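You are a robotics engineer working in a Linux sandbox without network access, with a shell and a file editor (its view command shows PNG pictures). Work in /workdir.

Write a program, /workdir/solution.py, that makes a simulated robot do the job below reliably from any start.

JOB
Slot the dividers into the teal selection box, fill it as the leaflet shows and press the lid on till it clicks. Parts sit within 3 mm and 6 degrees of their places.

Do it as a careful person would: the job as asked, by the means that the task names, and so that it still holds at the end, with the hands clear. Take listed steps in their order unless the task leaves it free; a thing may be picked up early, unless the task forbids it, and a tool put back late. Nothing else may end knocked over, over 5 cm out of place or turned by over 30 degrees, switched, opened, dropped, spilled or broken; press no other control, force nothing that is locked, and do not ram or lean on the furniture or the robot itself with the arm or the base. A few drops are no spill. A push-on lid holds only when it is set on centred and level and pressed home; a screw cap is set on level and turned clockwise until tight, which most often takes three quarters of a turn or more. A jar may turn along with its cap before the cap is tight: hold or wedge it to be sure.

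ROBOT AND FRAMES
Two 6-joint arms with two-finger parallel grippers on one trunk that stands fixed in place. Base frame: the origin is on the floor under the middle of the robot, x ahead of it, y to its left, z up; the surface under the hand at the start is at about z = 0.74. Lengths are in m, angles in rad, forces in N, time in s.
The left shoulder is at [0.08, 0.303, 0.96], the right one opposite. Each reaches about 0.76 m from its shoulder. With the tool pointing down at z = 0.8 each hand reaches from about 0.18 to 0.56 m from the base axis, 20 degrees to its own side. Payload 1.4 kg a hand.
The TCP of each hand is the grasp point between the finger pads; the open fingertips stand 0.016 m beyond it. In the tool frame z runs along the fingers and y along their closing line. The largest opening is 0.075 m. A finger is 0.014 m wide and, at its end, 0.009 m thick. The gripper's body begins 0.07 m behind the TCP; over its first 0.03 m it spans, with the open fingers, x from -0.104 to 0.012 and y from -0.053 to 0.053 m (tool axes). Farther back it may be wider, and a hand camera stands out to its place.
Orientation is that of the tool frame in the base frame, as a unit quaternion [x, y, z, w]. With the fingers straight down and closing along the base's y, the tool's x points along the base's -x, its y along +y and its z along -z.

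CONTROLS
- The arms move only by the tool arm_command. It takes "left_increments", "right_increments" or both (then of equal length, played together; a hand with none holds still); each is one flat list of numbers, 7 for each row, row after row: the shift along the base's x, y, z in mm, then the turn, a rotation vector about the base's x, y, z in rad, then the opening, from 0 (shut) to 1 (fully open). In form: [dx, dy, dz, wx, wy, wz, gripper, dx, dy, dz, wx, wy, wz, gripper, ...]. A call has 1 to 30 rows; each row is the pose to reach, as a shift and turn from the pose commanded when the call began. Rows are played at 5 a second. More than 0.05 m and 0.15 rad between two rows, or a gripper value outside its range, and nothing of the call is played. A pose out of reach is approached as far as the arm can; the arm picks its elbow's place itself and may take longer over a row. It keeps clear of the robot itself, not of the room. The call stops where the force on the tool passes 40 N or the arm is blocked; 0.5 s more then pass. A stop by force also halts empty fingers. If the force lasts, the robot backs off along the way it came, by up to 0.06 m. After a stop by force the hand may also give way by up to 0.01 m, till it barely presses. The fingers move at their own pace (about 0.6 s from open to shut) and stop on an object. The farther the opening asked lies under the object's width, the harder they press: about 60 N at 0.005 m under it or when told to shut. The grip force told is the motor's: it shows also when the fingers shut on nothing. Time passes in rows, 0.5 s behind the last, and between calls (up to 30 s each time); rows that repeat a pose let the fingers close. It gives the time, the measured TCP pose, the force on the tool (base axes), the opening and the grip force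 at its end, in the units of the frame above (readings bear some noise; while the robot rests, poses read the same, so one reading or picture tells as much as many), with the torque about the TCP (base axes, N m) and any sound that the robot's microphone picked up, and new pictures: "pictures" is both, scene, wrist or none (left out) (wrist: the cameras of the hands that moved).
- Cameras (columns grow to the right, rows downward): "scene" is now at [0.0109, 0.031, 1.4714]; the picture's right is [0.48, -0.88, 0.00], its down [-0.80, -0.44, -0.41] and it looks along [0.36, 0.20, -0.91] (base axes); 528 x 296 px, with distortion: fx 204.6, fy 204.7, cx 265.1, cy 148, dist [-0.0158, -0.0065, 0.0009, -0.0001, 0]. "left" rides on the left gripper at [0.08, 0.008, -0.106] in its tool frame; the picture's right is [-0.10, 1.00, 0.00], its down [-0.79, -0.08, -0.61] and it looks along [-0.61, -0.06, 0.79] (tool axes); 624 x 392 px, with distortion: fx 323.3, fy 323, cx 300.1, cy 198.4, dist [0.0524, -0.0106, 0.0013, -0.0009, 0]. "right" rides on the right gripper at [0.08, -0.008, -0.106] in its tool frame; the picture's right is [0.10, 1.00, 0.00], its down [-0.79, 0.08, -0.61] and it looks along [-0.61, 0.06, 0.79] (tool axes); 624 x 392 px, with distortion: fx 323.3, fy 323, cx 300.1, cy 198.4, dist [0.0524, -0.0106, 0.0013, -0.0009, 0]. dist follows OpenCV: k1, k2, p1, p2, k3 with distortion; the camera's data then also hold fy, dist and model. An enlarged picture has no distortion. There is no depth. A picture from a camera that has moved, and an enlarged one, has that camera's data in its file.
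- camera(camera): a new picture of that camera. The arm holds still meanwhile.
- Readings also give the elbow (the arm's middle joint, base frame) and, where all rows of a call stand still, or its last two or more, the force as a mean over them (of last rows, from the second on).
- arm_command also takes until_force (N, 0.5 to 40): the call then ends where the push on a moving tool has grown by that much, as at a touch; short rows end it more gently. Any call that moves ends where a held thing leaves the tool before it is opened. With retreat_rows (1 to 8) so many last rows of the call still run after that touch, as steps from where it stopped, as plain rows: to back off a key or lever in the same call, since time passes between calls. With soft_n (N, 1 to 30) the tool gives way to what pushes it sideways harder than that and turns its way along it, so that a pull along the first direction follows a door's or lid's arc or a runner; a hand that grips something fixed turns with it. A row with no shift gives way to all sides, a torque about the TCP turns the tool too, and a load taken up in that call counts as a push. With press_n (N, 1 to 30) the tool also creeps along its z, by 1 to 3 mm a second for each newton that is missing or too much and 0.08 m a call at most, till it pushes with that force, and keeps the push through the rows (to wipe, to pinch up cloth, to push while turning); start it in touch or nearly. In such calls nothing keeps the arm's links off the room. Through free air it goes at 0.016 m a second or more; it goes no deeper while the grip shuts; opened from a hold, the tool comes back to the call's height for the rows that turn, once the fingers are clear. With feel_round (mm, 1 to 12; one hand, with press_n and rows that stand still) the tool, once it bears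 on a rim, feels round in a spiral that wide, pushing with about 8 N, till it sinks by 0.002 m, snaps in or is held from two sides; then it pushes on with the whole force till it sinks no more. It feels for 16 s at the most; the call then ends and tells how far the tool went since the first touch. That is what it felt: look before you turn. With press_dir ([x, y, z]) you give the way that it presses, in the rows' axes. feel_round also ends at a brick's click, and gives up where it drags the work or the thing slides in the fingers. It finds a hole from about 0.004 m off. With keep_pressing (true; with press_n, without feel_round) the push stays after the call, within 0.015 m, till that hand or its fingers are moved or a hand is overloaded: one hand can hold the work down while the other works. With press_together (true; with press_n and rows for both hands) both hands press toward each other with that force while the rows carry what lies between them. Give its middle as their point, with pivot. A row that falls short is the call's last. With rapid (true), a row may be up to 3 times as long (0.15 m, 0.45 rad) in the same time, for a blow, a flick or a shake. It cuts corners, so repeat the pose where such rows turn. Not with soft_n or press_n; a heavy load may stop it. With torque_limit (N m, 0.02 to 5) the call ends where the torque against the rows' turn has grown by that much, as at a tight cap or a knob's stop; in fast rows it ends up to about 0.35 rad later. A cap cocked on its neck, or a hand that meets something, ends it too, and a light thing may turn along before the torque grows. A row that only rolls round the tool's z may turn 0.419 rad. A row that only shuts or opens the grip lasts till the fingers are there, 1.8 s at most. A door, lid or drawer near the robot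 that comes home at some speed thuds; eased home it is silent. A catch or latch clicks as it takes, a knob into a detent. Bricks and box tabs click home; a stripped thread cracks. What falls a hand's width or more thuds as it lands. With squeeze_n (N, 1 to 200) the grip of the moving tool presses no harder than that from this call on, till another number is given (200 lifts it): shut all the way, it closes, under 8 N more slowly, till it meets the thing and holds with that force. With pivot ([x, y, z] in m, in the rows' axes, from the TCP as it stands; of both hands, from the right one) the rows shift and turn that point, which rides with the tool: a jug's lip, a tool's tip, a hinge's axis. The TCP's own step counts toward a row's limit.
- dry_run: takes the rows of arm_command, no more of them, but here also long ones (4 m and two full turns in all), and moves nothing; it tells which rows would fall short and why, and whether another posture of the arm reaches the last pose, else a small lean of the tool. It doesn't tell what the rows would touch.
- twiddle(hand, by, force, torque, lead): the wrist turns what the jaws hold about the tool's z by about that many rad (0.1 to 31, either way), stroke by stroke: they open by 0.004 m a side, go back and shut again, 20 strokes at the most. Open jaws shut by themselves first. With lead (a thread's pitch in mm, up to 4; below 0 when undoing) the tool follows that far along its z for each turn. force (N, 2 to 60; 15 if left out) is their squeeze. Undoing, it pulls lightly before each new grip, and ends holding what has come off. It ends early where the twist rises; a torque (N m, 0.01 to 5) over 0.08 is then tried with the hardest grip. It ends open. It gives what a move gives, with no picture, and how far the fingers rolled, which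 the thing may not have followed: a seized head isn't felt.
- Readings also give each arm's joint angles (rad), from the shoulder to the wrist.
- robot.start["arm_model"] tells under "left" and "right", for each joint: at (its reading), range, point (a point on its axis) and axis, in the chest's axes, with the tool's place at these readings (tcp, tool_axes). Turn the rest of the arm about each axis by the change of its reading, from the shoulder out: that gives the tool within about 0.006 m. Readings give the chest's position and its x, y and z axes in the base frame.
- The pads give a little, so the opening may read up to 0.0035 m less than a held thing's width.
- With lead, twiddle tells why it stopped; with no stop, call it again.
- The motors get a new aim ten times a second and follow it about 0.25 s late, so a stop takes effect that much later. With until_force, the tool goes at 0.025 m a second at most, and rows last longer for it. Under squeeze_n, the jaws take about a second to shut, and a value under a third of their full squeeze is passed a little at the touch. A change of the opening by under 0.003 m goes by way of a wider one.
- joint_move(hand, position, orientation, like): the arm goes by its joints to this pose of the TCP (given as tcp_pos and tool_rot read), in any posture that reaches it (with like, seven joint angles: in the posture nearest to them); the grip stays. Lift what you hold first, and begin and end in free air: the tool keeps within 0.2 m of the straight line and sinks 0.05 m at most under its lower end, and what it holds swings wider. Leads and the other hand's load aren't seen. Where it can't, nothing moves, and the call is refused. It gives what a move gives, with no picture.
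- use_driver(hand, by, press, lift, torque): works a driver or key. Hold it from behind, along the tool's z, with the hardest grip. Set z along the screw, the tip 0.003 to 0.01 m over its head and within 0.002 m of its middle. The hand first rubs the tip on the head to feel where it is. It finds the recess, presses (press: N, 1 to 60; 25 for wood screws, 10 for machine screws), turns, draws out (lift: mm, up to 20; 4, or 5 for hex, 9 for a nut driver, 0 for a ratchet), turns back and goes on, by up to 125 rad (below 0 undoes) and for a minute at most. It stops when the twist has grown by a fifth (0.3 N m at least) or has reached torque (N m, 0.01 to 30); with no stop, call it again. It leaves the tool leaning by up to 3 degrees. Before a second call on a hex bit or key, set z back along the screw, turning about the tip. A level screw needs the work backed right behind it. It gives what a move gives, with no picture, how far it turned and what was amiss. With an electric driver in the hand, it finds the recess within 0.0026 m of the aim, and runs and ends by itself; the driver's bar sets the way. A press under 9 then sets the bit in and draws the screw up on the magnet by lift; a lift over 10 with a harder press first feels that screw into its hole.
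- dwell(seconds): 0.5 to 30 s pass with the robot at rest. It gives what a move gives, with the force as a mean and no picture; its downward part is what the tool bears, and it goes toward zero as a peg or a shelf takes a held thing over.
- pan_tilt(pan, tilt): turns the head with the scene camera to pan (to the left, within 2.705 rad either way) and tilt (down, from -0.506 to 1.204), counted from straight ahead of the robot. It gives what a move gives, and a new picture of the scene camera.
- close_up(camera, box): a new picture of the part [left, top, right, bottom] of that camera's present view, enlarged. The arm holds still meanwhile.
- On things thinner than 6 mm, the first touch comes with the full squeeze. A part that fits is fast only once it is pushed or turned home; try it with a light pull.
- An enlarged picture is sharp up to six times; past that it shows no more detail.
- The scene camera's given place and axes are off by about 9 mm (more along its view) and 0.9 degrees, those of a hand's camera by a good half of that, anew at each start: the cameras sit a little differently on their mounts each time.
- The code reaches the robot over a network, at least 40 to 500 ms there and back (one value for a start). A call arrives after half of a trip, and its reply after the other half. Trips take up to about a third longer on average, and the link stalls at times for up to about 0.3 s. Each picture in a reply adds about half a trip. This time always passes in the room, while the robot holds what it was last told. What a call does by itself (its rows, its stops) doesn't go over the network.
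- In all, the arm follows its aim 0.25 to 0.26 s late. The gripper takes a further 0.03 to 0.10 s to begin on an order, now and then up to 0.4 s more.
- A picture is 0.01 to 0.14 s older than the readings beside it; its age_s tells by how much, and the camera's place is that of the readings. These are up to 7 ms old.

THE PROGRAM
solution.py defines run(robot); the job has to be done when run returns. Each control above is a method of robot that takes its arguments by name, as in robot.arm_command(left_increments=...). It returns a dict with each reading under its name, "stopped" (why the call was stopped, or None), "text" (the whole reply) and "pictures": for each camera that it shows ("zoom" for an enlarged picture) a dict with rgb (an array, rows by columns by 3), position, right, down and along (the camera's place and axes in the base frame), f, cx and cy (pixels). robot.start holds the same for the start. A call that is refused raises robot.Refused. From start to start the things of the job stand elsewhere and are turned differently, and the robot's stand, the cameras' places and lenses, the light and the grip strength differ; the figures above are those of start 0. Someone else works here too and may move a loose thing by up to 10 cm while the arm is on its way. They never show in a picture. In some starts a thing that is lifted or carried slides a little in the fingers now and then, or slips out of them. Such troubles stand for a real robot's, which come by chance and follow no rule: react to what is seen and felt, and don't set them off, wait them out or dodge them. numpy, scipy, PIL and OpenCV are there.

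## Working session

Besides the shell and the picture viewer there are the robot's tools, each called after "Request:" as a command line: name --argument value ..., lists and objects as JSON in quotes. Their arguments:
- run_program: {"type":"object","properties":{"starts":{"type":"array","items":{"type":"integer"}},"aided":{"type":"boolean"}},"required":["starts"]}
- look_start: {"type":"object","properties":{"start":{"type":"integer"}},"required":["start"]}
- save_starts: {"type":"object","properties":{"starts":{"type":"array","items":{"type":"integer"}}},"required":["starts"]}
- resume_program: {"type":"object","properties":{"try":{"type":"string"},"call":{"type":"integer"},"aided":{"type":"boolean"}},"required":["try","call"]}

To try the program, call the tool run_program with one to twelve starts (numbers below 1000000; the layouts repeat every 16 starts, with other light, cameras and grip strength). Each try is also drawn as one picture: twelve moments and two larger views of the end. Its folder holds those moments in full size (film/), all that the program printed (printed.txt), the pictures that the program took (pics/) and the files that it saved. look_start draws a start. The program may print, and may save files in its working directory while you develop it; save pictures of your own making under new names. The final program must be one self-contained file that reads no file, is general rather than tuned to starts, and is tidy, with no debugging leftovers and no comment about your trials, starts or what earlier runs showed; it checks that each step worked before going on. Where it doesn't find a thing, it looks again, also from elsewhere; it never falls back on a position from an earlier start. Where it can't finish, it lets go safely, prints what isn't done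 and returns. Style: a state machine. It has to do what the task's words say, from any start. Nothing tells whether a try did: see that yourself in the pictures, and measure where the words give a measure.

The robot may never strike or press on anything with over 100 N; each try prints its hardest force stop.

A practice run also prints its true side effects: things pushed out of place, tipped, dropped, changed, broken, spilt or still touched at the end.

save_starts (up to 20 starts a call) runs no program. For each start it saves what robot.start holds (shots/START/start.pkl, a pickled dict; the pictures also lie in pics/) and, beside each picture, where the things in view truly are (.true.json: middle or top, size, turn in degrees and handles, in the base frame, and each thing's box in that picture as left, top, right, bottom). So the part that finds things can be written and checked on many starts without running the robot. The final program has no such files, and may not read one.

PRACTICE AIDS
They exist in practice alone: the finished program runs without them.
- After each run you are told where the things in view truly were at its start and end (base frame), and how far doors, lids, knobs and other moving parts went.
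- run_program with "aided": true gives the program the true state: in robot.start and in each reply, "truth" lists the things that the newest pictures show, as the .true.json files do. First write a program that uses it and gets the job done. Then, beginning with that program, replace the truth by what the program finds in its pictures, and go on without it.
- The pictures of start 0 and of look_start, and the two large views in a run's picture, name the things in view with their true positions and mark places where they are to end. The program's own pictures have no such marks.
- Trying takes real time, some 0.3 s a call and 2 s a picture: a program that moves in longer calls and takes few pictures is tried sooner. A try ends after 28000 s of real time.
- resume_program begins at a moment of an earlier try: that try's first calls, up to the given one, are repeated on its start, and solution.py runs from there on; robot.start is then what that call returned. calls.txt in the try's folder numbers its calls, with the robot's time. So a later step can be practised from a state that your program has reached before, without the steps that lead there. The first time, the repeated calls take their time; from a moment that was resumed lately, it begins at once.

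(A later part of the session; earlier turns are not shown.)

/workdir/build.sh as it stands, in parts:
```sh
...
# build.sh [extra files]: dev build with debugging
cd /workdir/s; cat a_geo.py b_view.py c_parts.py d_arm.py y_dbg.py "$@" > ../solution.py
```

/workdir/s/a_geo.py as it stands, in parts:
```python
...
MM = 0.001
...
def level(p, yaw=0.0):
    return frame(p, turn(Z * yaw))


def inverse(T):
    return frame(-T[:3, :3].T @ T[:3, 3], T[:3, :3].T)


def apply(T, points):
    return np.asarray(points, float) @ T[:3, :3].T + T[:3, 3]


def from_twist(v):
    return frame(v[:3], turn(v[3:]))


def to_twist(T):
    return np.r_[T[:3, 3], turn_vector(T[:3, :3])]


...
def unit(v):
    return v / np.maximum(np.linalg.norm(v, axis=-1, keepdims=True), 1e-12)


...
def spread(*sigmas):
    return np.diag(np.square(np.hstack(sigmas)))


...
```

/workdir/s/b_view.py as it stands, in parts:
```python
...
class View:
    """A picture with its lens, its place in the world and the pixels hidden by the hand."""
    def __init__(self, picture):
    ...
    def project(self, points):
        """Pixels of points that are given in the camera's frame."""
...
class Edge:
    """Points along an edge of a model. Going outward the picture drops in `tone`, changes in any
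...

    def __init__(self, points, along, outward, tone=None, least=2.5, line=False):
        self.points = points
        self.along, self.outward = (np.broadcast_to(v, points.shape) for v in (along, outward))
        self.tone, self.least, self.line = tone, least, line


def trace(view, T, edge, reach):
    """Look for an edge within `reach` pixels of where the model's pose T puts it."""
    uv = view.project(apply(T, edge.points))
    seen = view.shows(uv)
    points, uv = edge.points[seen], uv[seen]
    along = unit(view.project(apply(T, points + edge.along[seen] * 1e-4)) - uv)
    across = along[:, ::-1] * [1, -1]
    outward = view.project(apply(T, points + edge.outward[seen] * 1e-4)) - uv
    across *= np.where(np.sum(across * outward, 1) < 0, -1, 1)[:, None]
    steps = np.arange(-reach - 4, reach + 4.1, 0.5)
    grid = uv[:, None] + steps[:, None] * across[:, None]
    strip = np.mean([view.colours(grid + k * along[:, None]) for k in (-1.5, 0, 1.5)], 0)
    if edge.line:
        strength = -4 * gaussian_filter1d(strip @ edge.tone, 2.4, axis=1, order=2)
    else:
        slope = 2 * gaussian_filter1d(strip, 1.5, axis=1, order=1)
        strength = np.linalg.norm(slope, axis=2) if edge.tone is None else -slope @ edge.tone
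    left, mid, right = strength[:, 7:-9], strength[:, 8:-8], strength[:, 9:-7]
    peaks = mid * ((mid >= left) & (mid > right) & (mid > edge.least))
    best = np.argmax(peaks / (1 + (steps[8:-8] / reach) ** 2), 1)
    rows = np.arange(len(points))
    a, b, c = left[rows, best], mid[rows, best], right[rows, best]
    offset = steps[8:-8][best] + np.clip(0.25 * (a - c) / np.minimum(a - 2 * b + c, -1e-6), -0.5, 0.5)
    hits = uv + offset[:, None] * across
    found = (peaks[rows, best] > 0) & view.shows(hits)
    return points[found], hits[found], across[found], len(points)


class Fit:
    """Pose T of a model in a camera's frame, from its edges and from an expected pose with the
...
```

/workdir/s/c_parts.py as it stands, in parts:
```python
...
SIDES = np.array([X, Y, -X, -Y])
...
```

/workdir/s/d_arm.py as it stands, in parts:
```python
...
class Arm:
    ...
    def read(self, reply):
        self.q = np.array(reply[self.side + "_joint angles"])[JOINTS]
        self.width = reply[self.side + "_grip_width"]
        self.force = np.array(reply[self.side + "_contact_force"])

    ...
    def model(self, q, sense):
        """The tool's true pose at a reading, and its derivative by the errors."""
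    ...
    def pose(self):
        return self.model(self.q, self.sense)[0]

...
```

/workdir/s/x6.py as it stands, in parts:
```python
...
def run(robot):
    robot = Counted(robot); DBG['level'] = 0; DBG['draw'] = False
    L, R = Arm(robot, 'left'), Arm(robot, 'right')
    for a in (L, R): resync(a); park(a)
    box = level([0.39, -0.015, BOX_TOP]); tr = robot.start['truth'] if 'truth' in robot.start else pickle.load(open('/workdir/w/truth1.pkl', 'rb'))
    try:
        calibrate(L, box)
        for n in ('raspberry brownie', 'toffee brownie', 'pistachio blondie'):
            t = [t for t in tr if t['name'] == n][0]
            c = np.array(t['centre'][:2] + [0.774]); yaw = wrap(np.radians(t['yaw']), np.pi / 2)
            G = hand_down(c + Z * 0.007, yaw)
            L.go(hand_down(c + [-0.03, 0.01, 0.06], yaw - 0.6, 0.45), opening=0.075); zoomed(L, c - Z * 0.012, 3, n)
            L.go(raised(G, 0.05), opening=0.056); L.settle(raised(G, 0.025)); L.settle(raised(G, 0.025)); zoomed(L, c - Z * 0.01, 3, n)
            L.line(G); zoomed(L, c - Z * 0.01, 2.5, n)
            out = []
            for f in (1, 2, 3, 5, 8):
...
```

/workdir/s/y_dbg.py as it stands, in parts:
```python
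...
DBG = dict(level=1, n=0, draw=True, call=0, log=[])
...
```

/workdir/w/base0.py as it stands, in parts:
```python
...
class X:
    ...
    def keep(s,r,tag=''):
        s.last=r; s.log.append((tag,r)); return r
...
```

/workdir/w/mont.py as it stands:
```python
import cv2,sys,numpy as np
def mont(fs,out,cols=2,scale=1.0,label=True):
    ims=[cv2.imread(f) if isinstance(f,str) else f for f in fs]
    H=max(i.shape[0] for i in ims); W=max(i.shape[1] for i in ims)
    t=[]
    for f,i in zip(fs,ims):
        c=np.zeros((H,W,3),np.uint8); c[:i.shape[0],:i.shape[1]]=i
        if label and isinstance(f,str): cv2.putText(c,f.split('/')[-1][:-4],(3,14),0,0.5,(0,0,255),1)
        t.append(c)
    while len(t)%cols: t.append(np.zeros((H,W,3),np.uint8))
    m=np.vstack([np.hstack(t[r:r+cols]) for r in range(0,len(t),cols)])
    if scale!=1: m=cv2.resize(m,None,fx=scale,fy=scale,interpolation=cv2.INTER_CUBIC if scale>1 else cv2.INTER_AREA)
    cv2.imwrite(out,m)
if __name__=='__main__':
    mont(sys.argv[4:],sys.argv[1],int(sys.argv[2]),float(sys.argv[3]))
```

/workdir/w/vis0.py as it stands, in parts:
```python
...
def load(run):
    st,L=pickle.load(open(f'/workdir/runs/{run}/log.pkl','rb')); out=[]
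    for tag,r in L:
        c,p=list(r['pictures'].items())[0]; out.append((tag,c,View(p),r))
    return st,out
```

View /workdir/w/a.png

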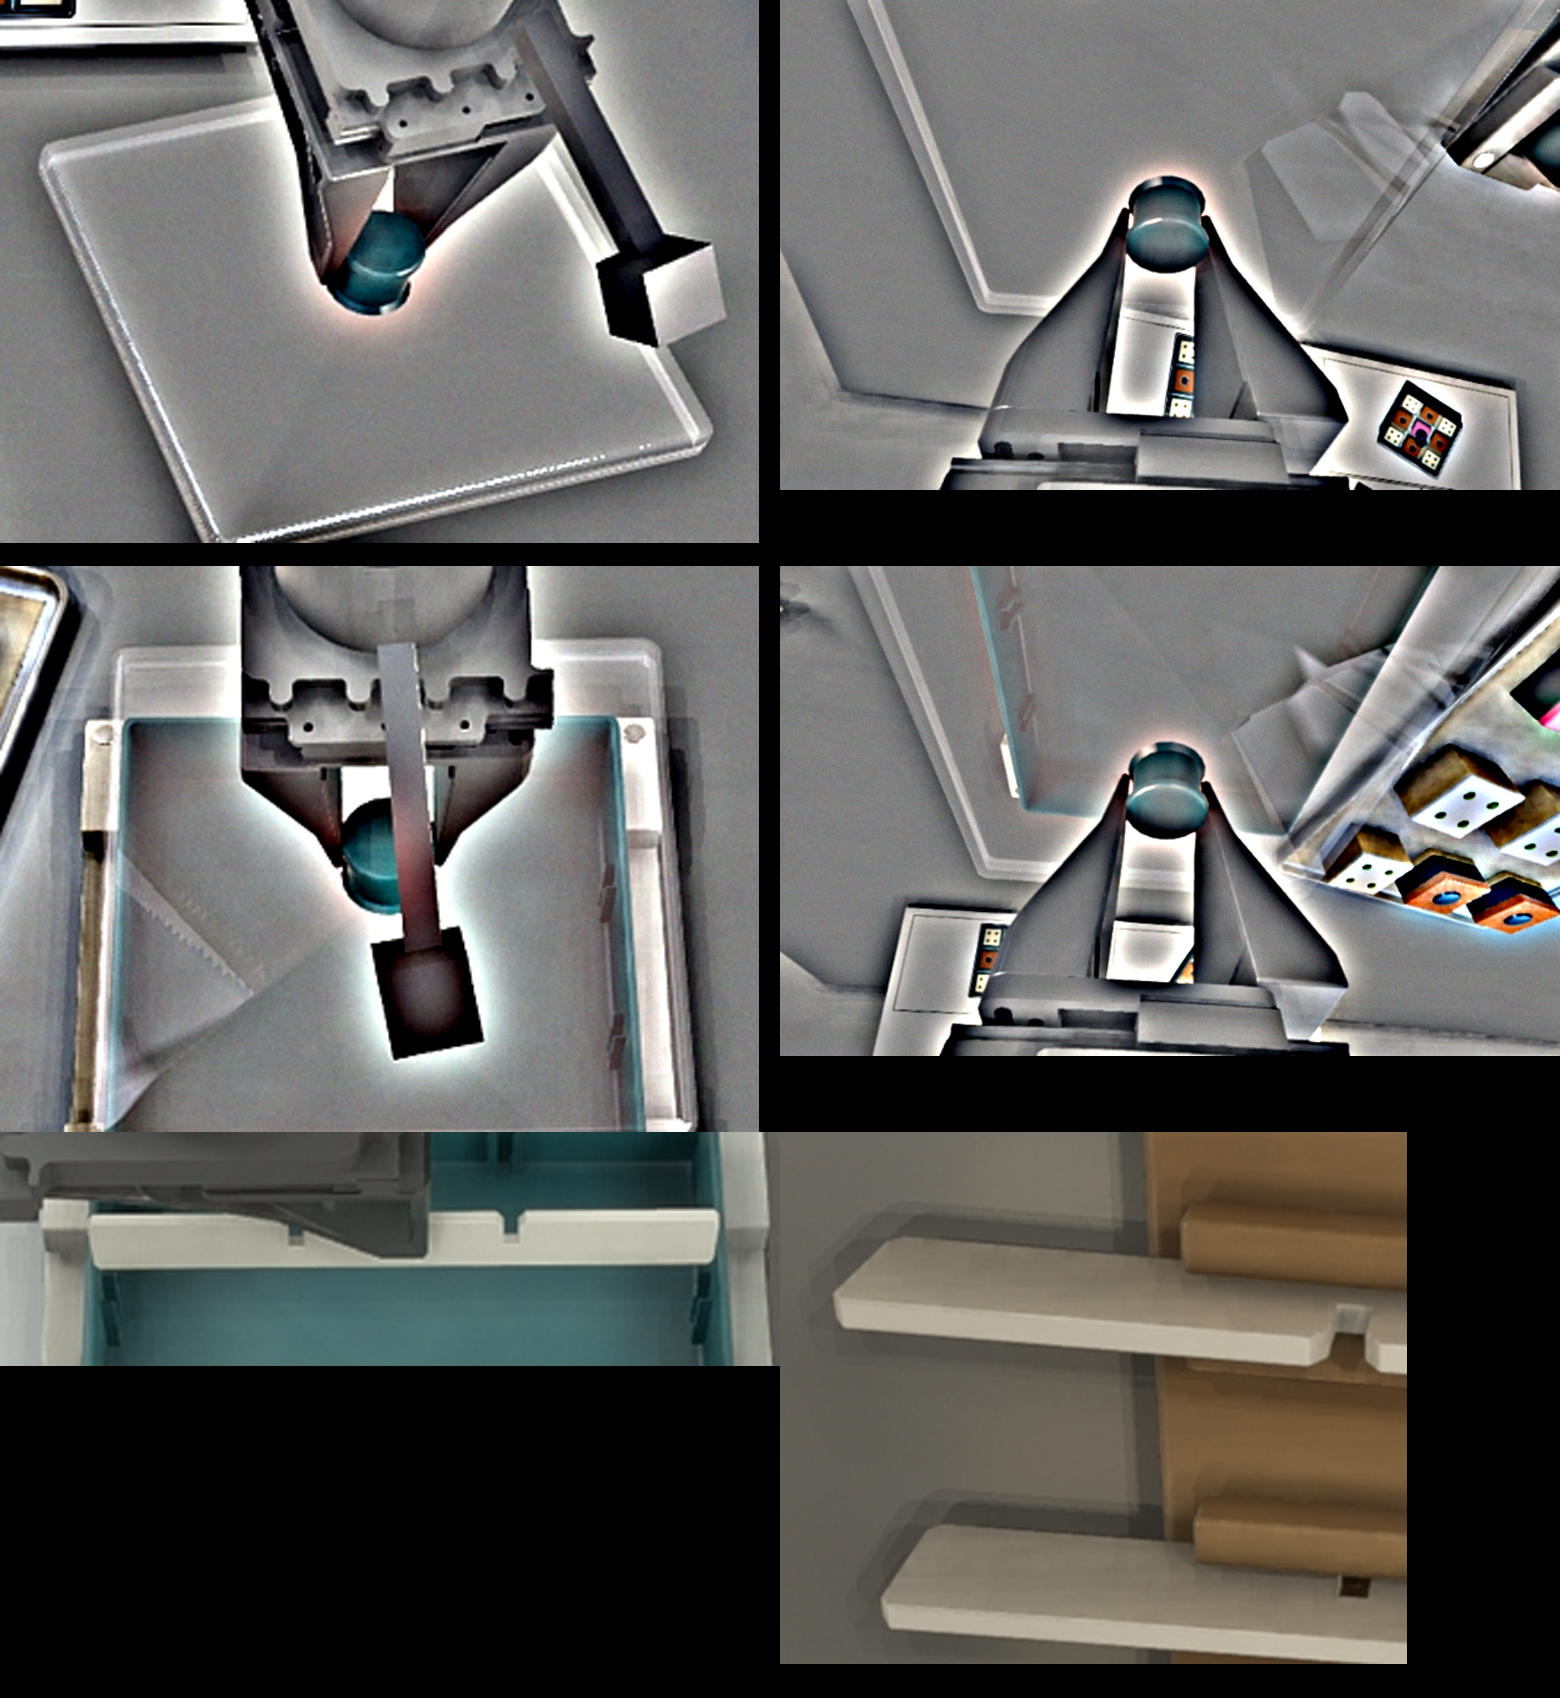

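```bash
cd /workdir/s && python3 - <<'EOF'
s=open('b_view.py').read()
s=s.replace('''    def __init__(self, points, along, outward, tone=None, least=2.5, line=False):''','''    def __init__(self, points, along, outward, tone=None, least=2.5, line=False, span=1.5):''')
s=s.replace("self.tone, self.least, self.line = tone, least, line","self.tone, self.least, self.line, self.span = tone, least, line, span")
s=s.replace("for k in (-1.5, 0, 1.5)], 0)","for k in np.arange(-edge.span, edge.span + 0.1, 1.5)], 0)")
open('b_view.py','w').write(s)
EOF
cat > /workdir/w/mod.py <<'EOF'
import sys,glob,pickle; sys.path.insert(0,'/workdir/w')
exec(''.join(open(f'/workdir/s/{f}.py').read() for f in ('a_geo','b_view','c_parts','y_dbg')))
from mont import mont
DBG['draw']=False
def kept(run):
    out=[]
    for c,t,k in pickle.load(open(f'/workdir/runs/{run}/keep.pkl','rb')):
        if 'pic' not in k: continue
        v=View(k['pic']); v.tag=t; v.k=k; v.call=c
        if 'pose' in k: v.pose=k['pose']
        if 'hidden' in k: v.hidden=k['hidden']
        out.append(v)
    return out
def overlay(view,T,model,k=1):
    im=cv2.resize(np.clip(view.rgb[...,::-1],0,255).astype(np.uint8),None,fx=k,fy=k,interpolation=cv2.INTER_CUBIC)
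    for e in model(inverse(T)[:3,3]):
        if not len(e.points): continue
        for p in view.project(apply(T,e.points)): cv2.circle(im,tuple(np.round((p+.5)*k-.5).astype(int).tolist()),1,(0,0,255),-1)
        P,h,a,n=trace(view,T,e,2); m=np.abs(np.sum((view.project(apply(T,P))-h)*a,1))<1
        for p in h[m]: cv2.circle(im,tuple(np.round((p+.5)*k-.5).astype(int).tolist()),1,(255,0,0),-1)
    return im
def bundle(views,Ts,make,x,sig,doubts,reaches=(10,6,4,3,2)):
    x=np.array(x,float); x0=x.copy(); n=len(x); T0=list(Ts); Ts=list(Ts)
    for reach in reaches:
        obs=[]
        for v,T in zip(views,Ts):
            eye=inverse(T)[:3,3]; idx=[];H=[];A=[];off=0
            for e in make(x)(eye):
                P,h,a,c=trace(v,T,e,reach)
                ii=[np.argmin(np.abs(e.points-p).sum(1)) for p in P]; idx+=[off+i for i in ii]; H+=list(h); A+=list(a); off+=len(e.points)
            obs.append((eye,np.array(idx),np.array(H),np.array(A)))
        def F(x,Ts): return np.concatenate([np.sum((v.project(apply(T,np.concatenate([e.points for e in make(x)(o[0])])[o[1]]))-o[2])*o[3],1) for v,T,o in zip(views,Ts,obs)])
        for it in range(4):
            G=lambda d: F(x+d[:n],[T@from_twist(d[n+6*i:n+6*i+6]) for i,T in enumerate(Ts)])
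            N=n+6*len(Ts); e=G(np.zeros(N)); J=np.array([(G(d*1e-5)-e)/1e-5 for d in np.eye(N)]).T; sc=max(reach/4,.5); w=1/(1+(e/sc)**2)/sc**2/2
            Pr=np.zeros((N,N)); Pr[:n,:n]=np.diag(1/np.array(sig,float)**2); d0=np.r_[x-x0,np.concatenate([to_twist(inverse(a)@b) for a,b in zip(T0,Ts)])]
            for i in range(len(Ts)): Pr[n+6*i:n+6*i+6,n+6*i:n+6*i+6]=np.linalg.inv(doubts[i])
            C=np.linalg.inv(J.T@(J*w[:,None])+Pr); d=-C@(J.T@(w*e)+Pr@d0); x=x+d[:n]; Ts=[T@from_twist(d[n+6*i:n+6*i+6]) for i,T in enumerate(Ts)]
    print('x',np.round(x,2).tolist(),'sd',np.round(np.sqrt(np.diag(C))[:n],2).tolist(),'med %.2f'%np.median(np.abs(e)))
    for a,b in zip(T0,Ts): print('   ',to_twist(inverse(a)@b)*1000)
    return x,Ts
EOF
cat > /workdir/w/fitb.py <<'EOF'
from mod import *
V=kept('018_start1'); tr=pickle.load(open('truth1.pkl','rb'))
def make_for(n):
    def make(x):
        half,r,icing,body,dr,dz,do=np.array(x)*MM
        def edges(eye):
            out=[]; s=np.linspace(-16,16,13)[:,None]*MM
            for nm in SIDES:
                al=np.cross(Z,nm); d=eye@nm-0.02
                if d>0.015:
                    out+=[Edge(nm*half-Z*z+s*al,al,-Z) for z in (icing,body)]
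                elif d<0.003:
                    ax=nm*(half-r)-Z*r; o=unit(np.cross(ax-eye,al)); o*=np.sign(o@nm)
                    out.append(Edge(ax+o*r+s*al,al,o,least=1.5))
            a=np.arange(12)*np.pi/6; rad=np.c_[np.cos(a),np.sin(a),0*a]
            for c in ([(0,0)] if 'pist' not in n else [(1,1),(1,-1),(-1,1),(-1,-1)]):
                out.append(Edge(rad*dr+np.r_[np.array(c)*do,dz],np.cross(Z,rad),rad))
            return out
        return edges
    return make
ims=[]
for n,x in (('raspberry brownie',[20,1,3,28,5.5,0.5,0]),('toffee brownie',[20,1,5,20,8.5,.5,0]),('pistachio blondie',[20,1,2,29,2.7,.3,9])):
    t=[t for t in tr if t['name']==n][0]; P=level(t['centre'][:2]+[0.773],np.radians(t['yaw']))
    vs=[v for v in V if v.tag==n+'_zoom']; D=spread([.005,.005,.003],[.015,.015,.05]); mk=make_for(n)
    Ts=[Fit(v,mk(x),inverse(v.pose)@P,D,None,(30,20,12,8)).T for v in vs]
    Ts0=[inverse(v.pose)@P for v in vs]
    x,Ts=bundle(vs,Ts,mk,x,[.01,.5,2,4,2,2,2],[D]*3,(16,10,6,4,3,2))
    print(n,[np.round((v.pose@T)[:3,3]*1000,1) for v,T in zip(vs,Ts)])
    ims+=[overlay(v,T,mk(x))[:,120:520] for v,T in zip(vs,Ts)]
mont(ims,'a.png',3,1)
EOF
cd ../w; python3 fitb.py
```

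```text
x [20.0, 1.04, 4.53, 28.9, 5.94, 0.17, 0.0] sd [0.01, 0.43, 0.24, 0.2, 0.03, 0.25, 2.0] med 0.08
    [  0.9   1.8  -1.  -22.1   8.9  -3.3]
    [ -0.    0.9  -0.6 -15.1   0.6  -0.6]
    [ -0.    0.9  -0.5 -17.6  -0.2  -0.7]
raspberry brownie [array([372.4, 184.5, 772.7]), array([371.1, 184.2, 772.9]), array([371.5, 184.3, 773.4])]
x [20.0, 1.15, 6.42, 21.02, 8.94, 0.42, 0.0] sd [0.01, 0.44, 0.26, 0.23, 0.03, 0.27, 2.0] med 0.17
    [  0.8   1.8  -1.1 -19.    1.7  -2.8]
    [  0.    0.8  -0.6 -11.8   5.4   1.4]
    [  0.    0.8  -0.5 -14.4   6.3   2.2]
toffee brownie [array([411.4, 322.3, 772. ]), array([410. , 322.4, 772.4]), array([409.7, 323. , 772.1])]
x [20.0, 1.33, 0.89, 28.86, 2.78, 0.05, 9.01] sd [0.01, 0.41, 0.24, 0.19, 0.02, 0.24, 0.02] med 0.22
    [-0.4 -0.6  0.8 -8.5 -0.3 -6. ]
    [ 0.  -0.4  0.6  2.8  3.5  1. ]
    [-0.1 -0.7  0.9  7.7  6.3  4. ]
pistachio blondie [array([391.4, 253.9, 774.1]), array([390.3, 253.8, 773.9]), array([390. , 252.7, 774. ])]
```

View /workdir/w/a.png

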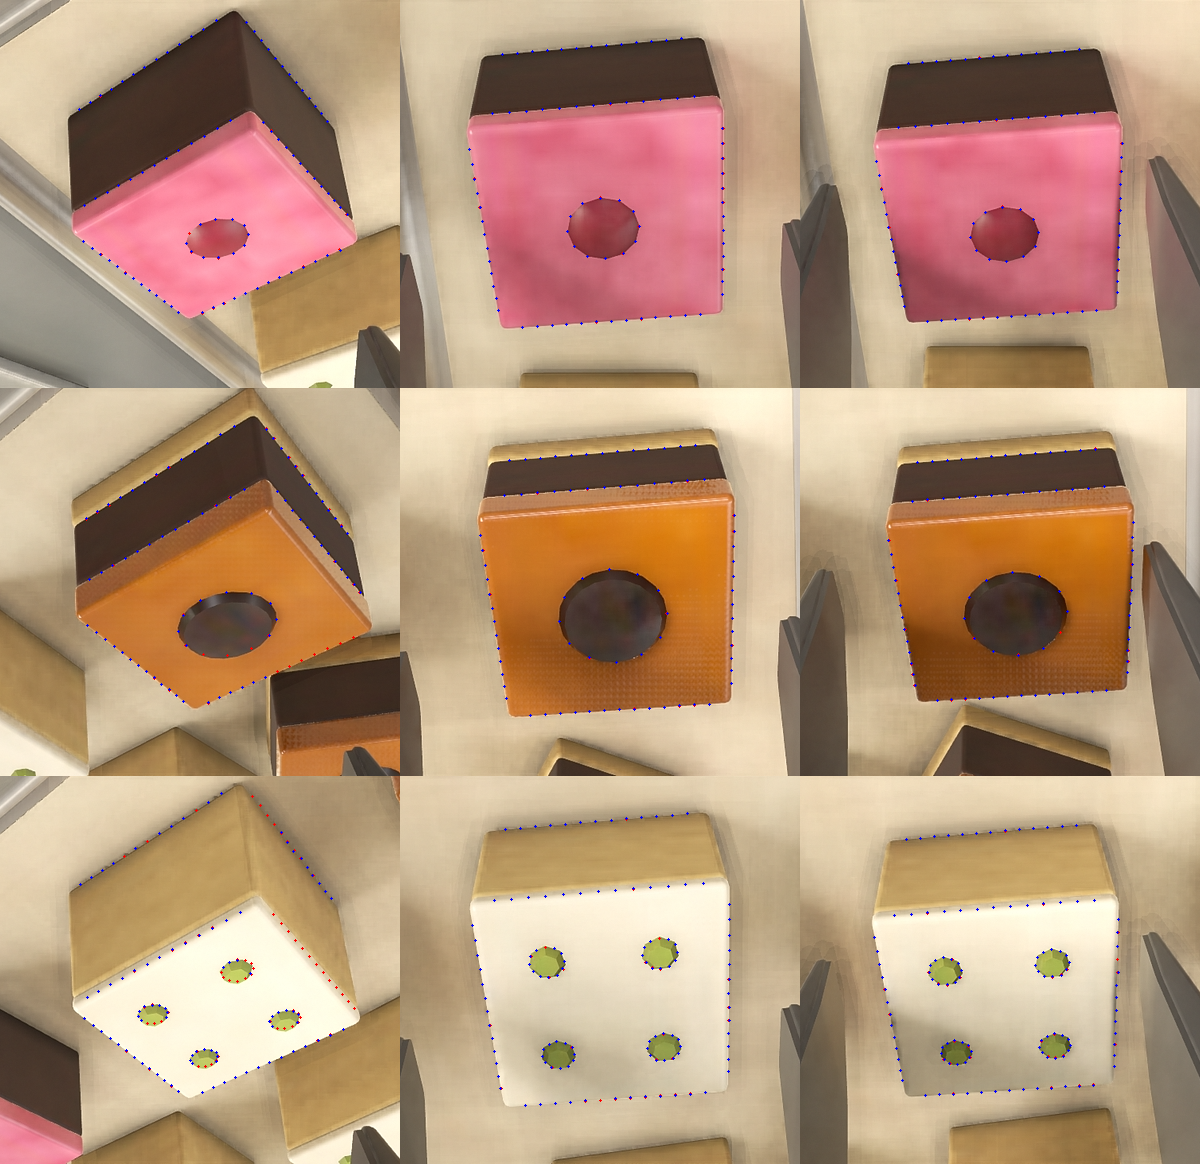

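```bash
cd /workdir; cat build.sh; wc -l s/*.py w/*.py; cat s/a_geo.py s/b_view.py
```

```text
#!/bin/bash
# build.sh [extra files]: dev build with debugging
cd /workdir/s; cat a_geo.py b_view.py c_parts.py d_arm.py y_dbg.py "$@" > ../solution.py
   76 s/a_geo.py
  118 s/b_view.py
   70 s/c_parts.py
  255 s/d_arm.py
   29 s/x1.py
   36 s/x2.py
   18 s/x3.py
   27 s/x4.py
    9 s/x5.py
   35 s/x6.py
    8 s/x7.py
   28 s/x8.py
   48 s/x_common.py
   40 s/y_dbg.py
    9 w/an1.py
   12 w/an2.py
   44 w/arm0.py
   67 w/base0.py
   90 w/box0.py
   30 w/fitb.py
   30 w/kin0.py
   37 w/lib0.py
    7 w/m.py
   41 w/mod.py
   15 w/mont.py
   16 w/sv.py
    9 w/t1.py
   39 w/t2.py
   30 w/t3.py
    7 w/t4.py
   66 w/t5.py
   27 w/vis0.py
 1373 total
import cv2
import numpy as np
from scipy.ndimage import gaussian_filter1d, map_coordinates
from scipy.spatial.transform import Rotation

X, Y, Z = np.eye(3)
MM = 0.001


# ---------------------------------------------------------------- geometry

def turn(w):
    return cv2.Rodrigues(np.asarray(w, float))[0]


def turn_vector(R):
    return Rotation.from_matrix(R).as_rotvec()


def frame(p=(0, 0, 0), R=None):
    T = np.eye(4)
    T[:3, 3] = p
    if R is not None:
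        T[:3, :3] = R
    return T


def level(p, yaw=0.0):
    return frame(p, turn(Z * yaw))


def inverse(T):
    return frame(-T[:3, :3].T @ T[:3, 3], T[:3, :3].T)


def apply(T, points):
    return np.asarray(points, float) @ T[:3, :3].T + T[:3, 3]


def from_twist(v):
    return frame(v[:3], turn(v[3:]))


def to_twist(T):
    return np.r_[T[:3, 3], turn_vector(T[:3, :3])]


def raised(T, height):
    return frame(Z * height) @ T


def yaw_of(T):
    return np.arctan2(T[1, 0], T[0, 0])


def wrap(angle, period=2 * np.pi):
    return (angle + period / 2) % period - period / 2


def unit(v):
    return v / np.maximum(np.linalg.norm(v, axis=-1, keepdims=True), 1e-12)


def skew(v):
    return np.cross(np.eye(3), v)


def spread(*sigmas):
    return np.diag(np.square(np.hstack(sigmas)))


def hand_down(p, yaw=0.0, pitch=0.0):
    """Tool pose with the fingers down; pitch leans them away from the hand's camera."""
    return frame(p, turn(Z * yaw) @ turn(-Y * pitch) @ np.diag([-1.0, 1.0, -1.0]))


# ---------------------------------------------------------------- pictures and edge fitting

TEAL = np.array([-1.0, 0.5, 0.5])


class View:
    """A picture with its lens, its place in the world and the pixels hidden by the hand."""

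    def __init__(self, picture):
        self.rgb = np.asarray(picture["rgb"], np.float32)
        self.size = np.array(self.rgb.shape[1::-1])
        axes = np.array([picture["right"], picture["down"], picture["along"]]).T
        self.pose = frame(picture["position"], Rotation.from_matrix(axes).as_matrix())
        self.focal = np.array([picture["f"], picture.get("fy", picture["f"])])
        self.centre = np.array([picture["cx"], picture["cy"]])
        self.dist = np.array(picture.get("dist", np.zeros(5)), float)
        self.hidden = np.zeros(self.rgb.shape[:2], np.uint8)

    def project(self, points):
        """Pixels of points that are given in the camera's frame."""
        depth = np.maximum(points[..., 2], 1e-3)
        x, y = (np.clip(points[..., i] / depth, -1.6, 1.6) for i in (0, 1))
        k1, k2, p1, p2, k3 = self.dist
        r2 = x * x + y * y
        k = 1 + r2 * (k1 + r2 * (k2 + r2 * k3))
        bent = [x * k + 2 * p1 * x * y + p2 * (r2 + 2 * x * x), y * k + p1 * (r2 + 2 * y * y) + 2 * p2 * x * y]
        return np.stack(bent, -1) * self.focal + self.centre

    def pixels(self, world_points):
        return self.project(apply(inverse(self.pose), world_points))

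    def colours(self, uv):
        where = [uv[..., 1], uv[..., 0]]
        return np.stack([map_coordinates(self.rgb[..., c], where, order=1, mode="nearest") for c in range(3)], -1)

    def shows(self, uv):
        cell = np.clip(np.round(uv).astype(int), 0, self.size - 1)
        inside = np.all((uv > 3) & (uv < self.size - 4), -1)
        return inside & (self.hidden[cell[..., 1], cell[..., 0]] == 0)

    def hide(self, points, margin):
        """Mark the outline of points in the camera's frame as hidden."""
        hull = cv2.convexHull(np.round(self.project(points)).astype(np.int32))
        cv2.fillConvexPoly(self.hidden, hull, 1)
        cv2.polylines(self.hidden, [hull], True, 1, 2 * margin + 1)


class Edge:
    """Points along an edge of a model. Going outward the picture drops in `tone`, changes in any
    way if that is None, or has a thin bright line in it if `line` is set."""

    def __init__(self, points, along, outward, tone=None, least=2.5, line=False, span=1.5):
        self.points = points
        self.along, self.outward = (np.broadcast_to(v, points.shape) for v in (along, outward))
        self.tone, self.least, self.line, self.span = tone, least, line, span


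def trace(view, T, edge, reach):
    """Look for an edge within `reach` pixels of where the model's pose T puts it."""
    uv = view.project(apply(T, edge.points))
    seen = view.shows(uv)
    points, uv = edge.points[seen], uv[seen]
    along = unit(view.project(apply(T, points + edge.along[seen] * 1e-4)) - uv)
    across = along[:, ::-1] * [1, -1]
    outward = view.project(apply(T, points + edge.outward[seen] * 1e-4)) - uv
    across *= np.where(np.sum(across * outward, 1) < 0, -1, 1)[:, None]
    steps = np.arange(-reach - 4, reach + 4.1, 0.5)
    grid = uv[:, None] + steps[:, None] * across[:, None]
    strip = np.mean([view.colours(grid + k * along[:, None]) for k in np.arange(-edge.span, edge.span + 0.1, 1.5)], 0)
    if edge.line:
        strength = -4 * gaussian_filter1d(strip @ edge.tone, 2.4, axis=1, order=2)
    else:
        slope = 2 * gaussian_filter1d(strip, 1.5, axis=1, order=1)
        strength = np.linalg.norm(slope, axis=2) if edge.tone is None else -slope @ edge.tone
    left, mid, right = strength[:, 7:-9], strength[:, 8:-8], strength[:, 9:-7]
    peaks = mid * ((mid >= left) & (mid > right) & (mid > edge.least))
    best = np.argmax(peaks / (1 + (steps[8:-8] / reach) ** 2), 1)
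    rows = np.arange(len(points))
    a, b, c = left[rows, best], mid[rows, best], right[rows, best]
    offset = steps[8:-8][best] + np.clip(0.25 * (a - c) / np.minimum(a - 2 * b + c, -1e-6), -0.5, 0.5)
    hits = uv + offset[:, None] * across
    found = (peaks[rows, best] > 0) & view.shows(hits)
    return points[found], hits[found], across[found], len(points)


class Fit:
    """Pose T of a model in a camera's frame, from its edges and from an expected pose with the
    covariance `doubt`. `share` is the part of the visible edge points that agree with it."""

    def __init__(self, view, model, expected, doubt, guess=None, reaches=(8, 4, 2.5, 2)):
        self.T = expected if guess is None else guess
        self.doubt, self.share, self.count = doubt, 0.0, 0
        prior = np.linalg.inv(doubt)
        for reach in reaches:
            traces = [trace(view, self.T, edge, reach) for edge in model(inverse(self.T)[:3, 3])]
            if sum(len(t[0]) for t in traces) < 6:
                self.share, self.count = 0.0, 0
                break
            points, hits, across = (np.concatenate([t[i] for t in traces]) for i in range(3))
            scale = max(reach / 4, 0.5)

            def misses(T):
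                return np.sum((view.project(apply(T, points)) - hits) * across, 1)

            for _ in range(4):
                miss = misses(self.T)
                J = np.array([misses(self.T @ from_twist(d)) - miss for d in 1e-6 * np.eye(6)]).T / 1e-6
                weight = 1 / (1 + (miss / scale) ** 2) / (1 + scale ** 2)
                self.doubt = np.linalg.inv(J.T @ (J * weight[:, None]) + prior)
                pull = J.T @ (weight * miss) + prior @ to_twist(inverse(expected) @ self.T)
                self.T = self.T @ from_twist(-self.doubt @ pull)
            self.count = int(np.sum(np.abs(misses(self.T)) < 1.0))
            self.share = self.count / sum(t[3] for t in traces)
        self.shift = to_twist(inverse(expected) @ self.T)
        self.surprise = float(np.sqrt(self.shift @ prior @ self.shift))
        dbg_fit(view, self, model)  #DBG
```

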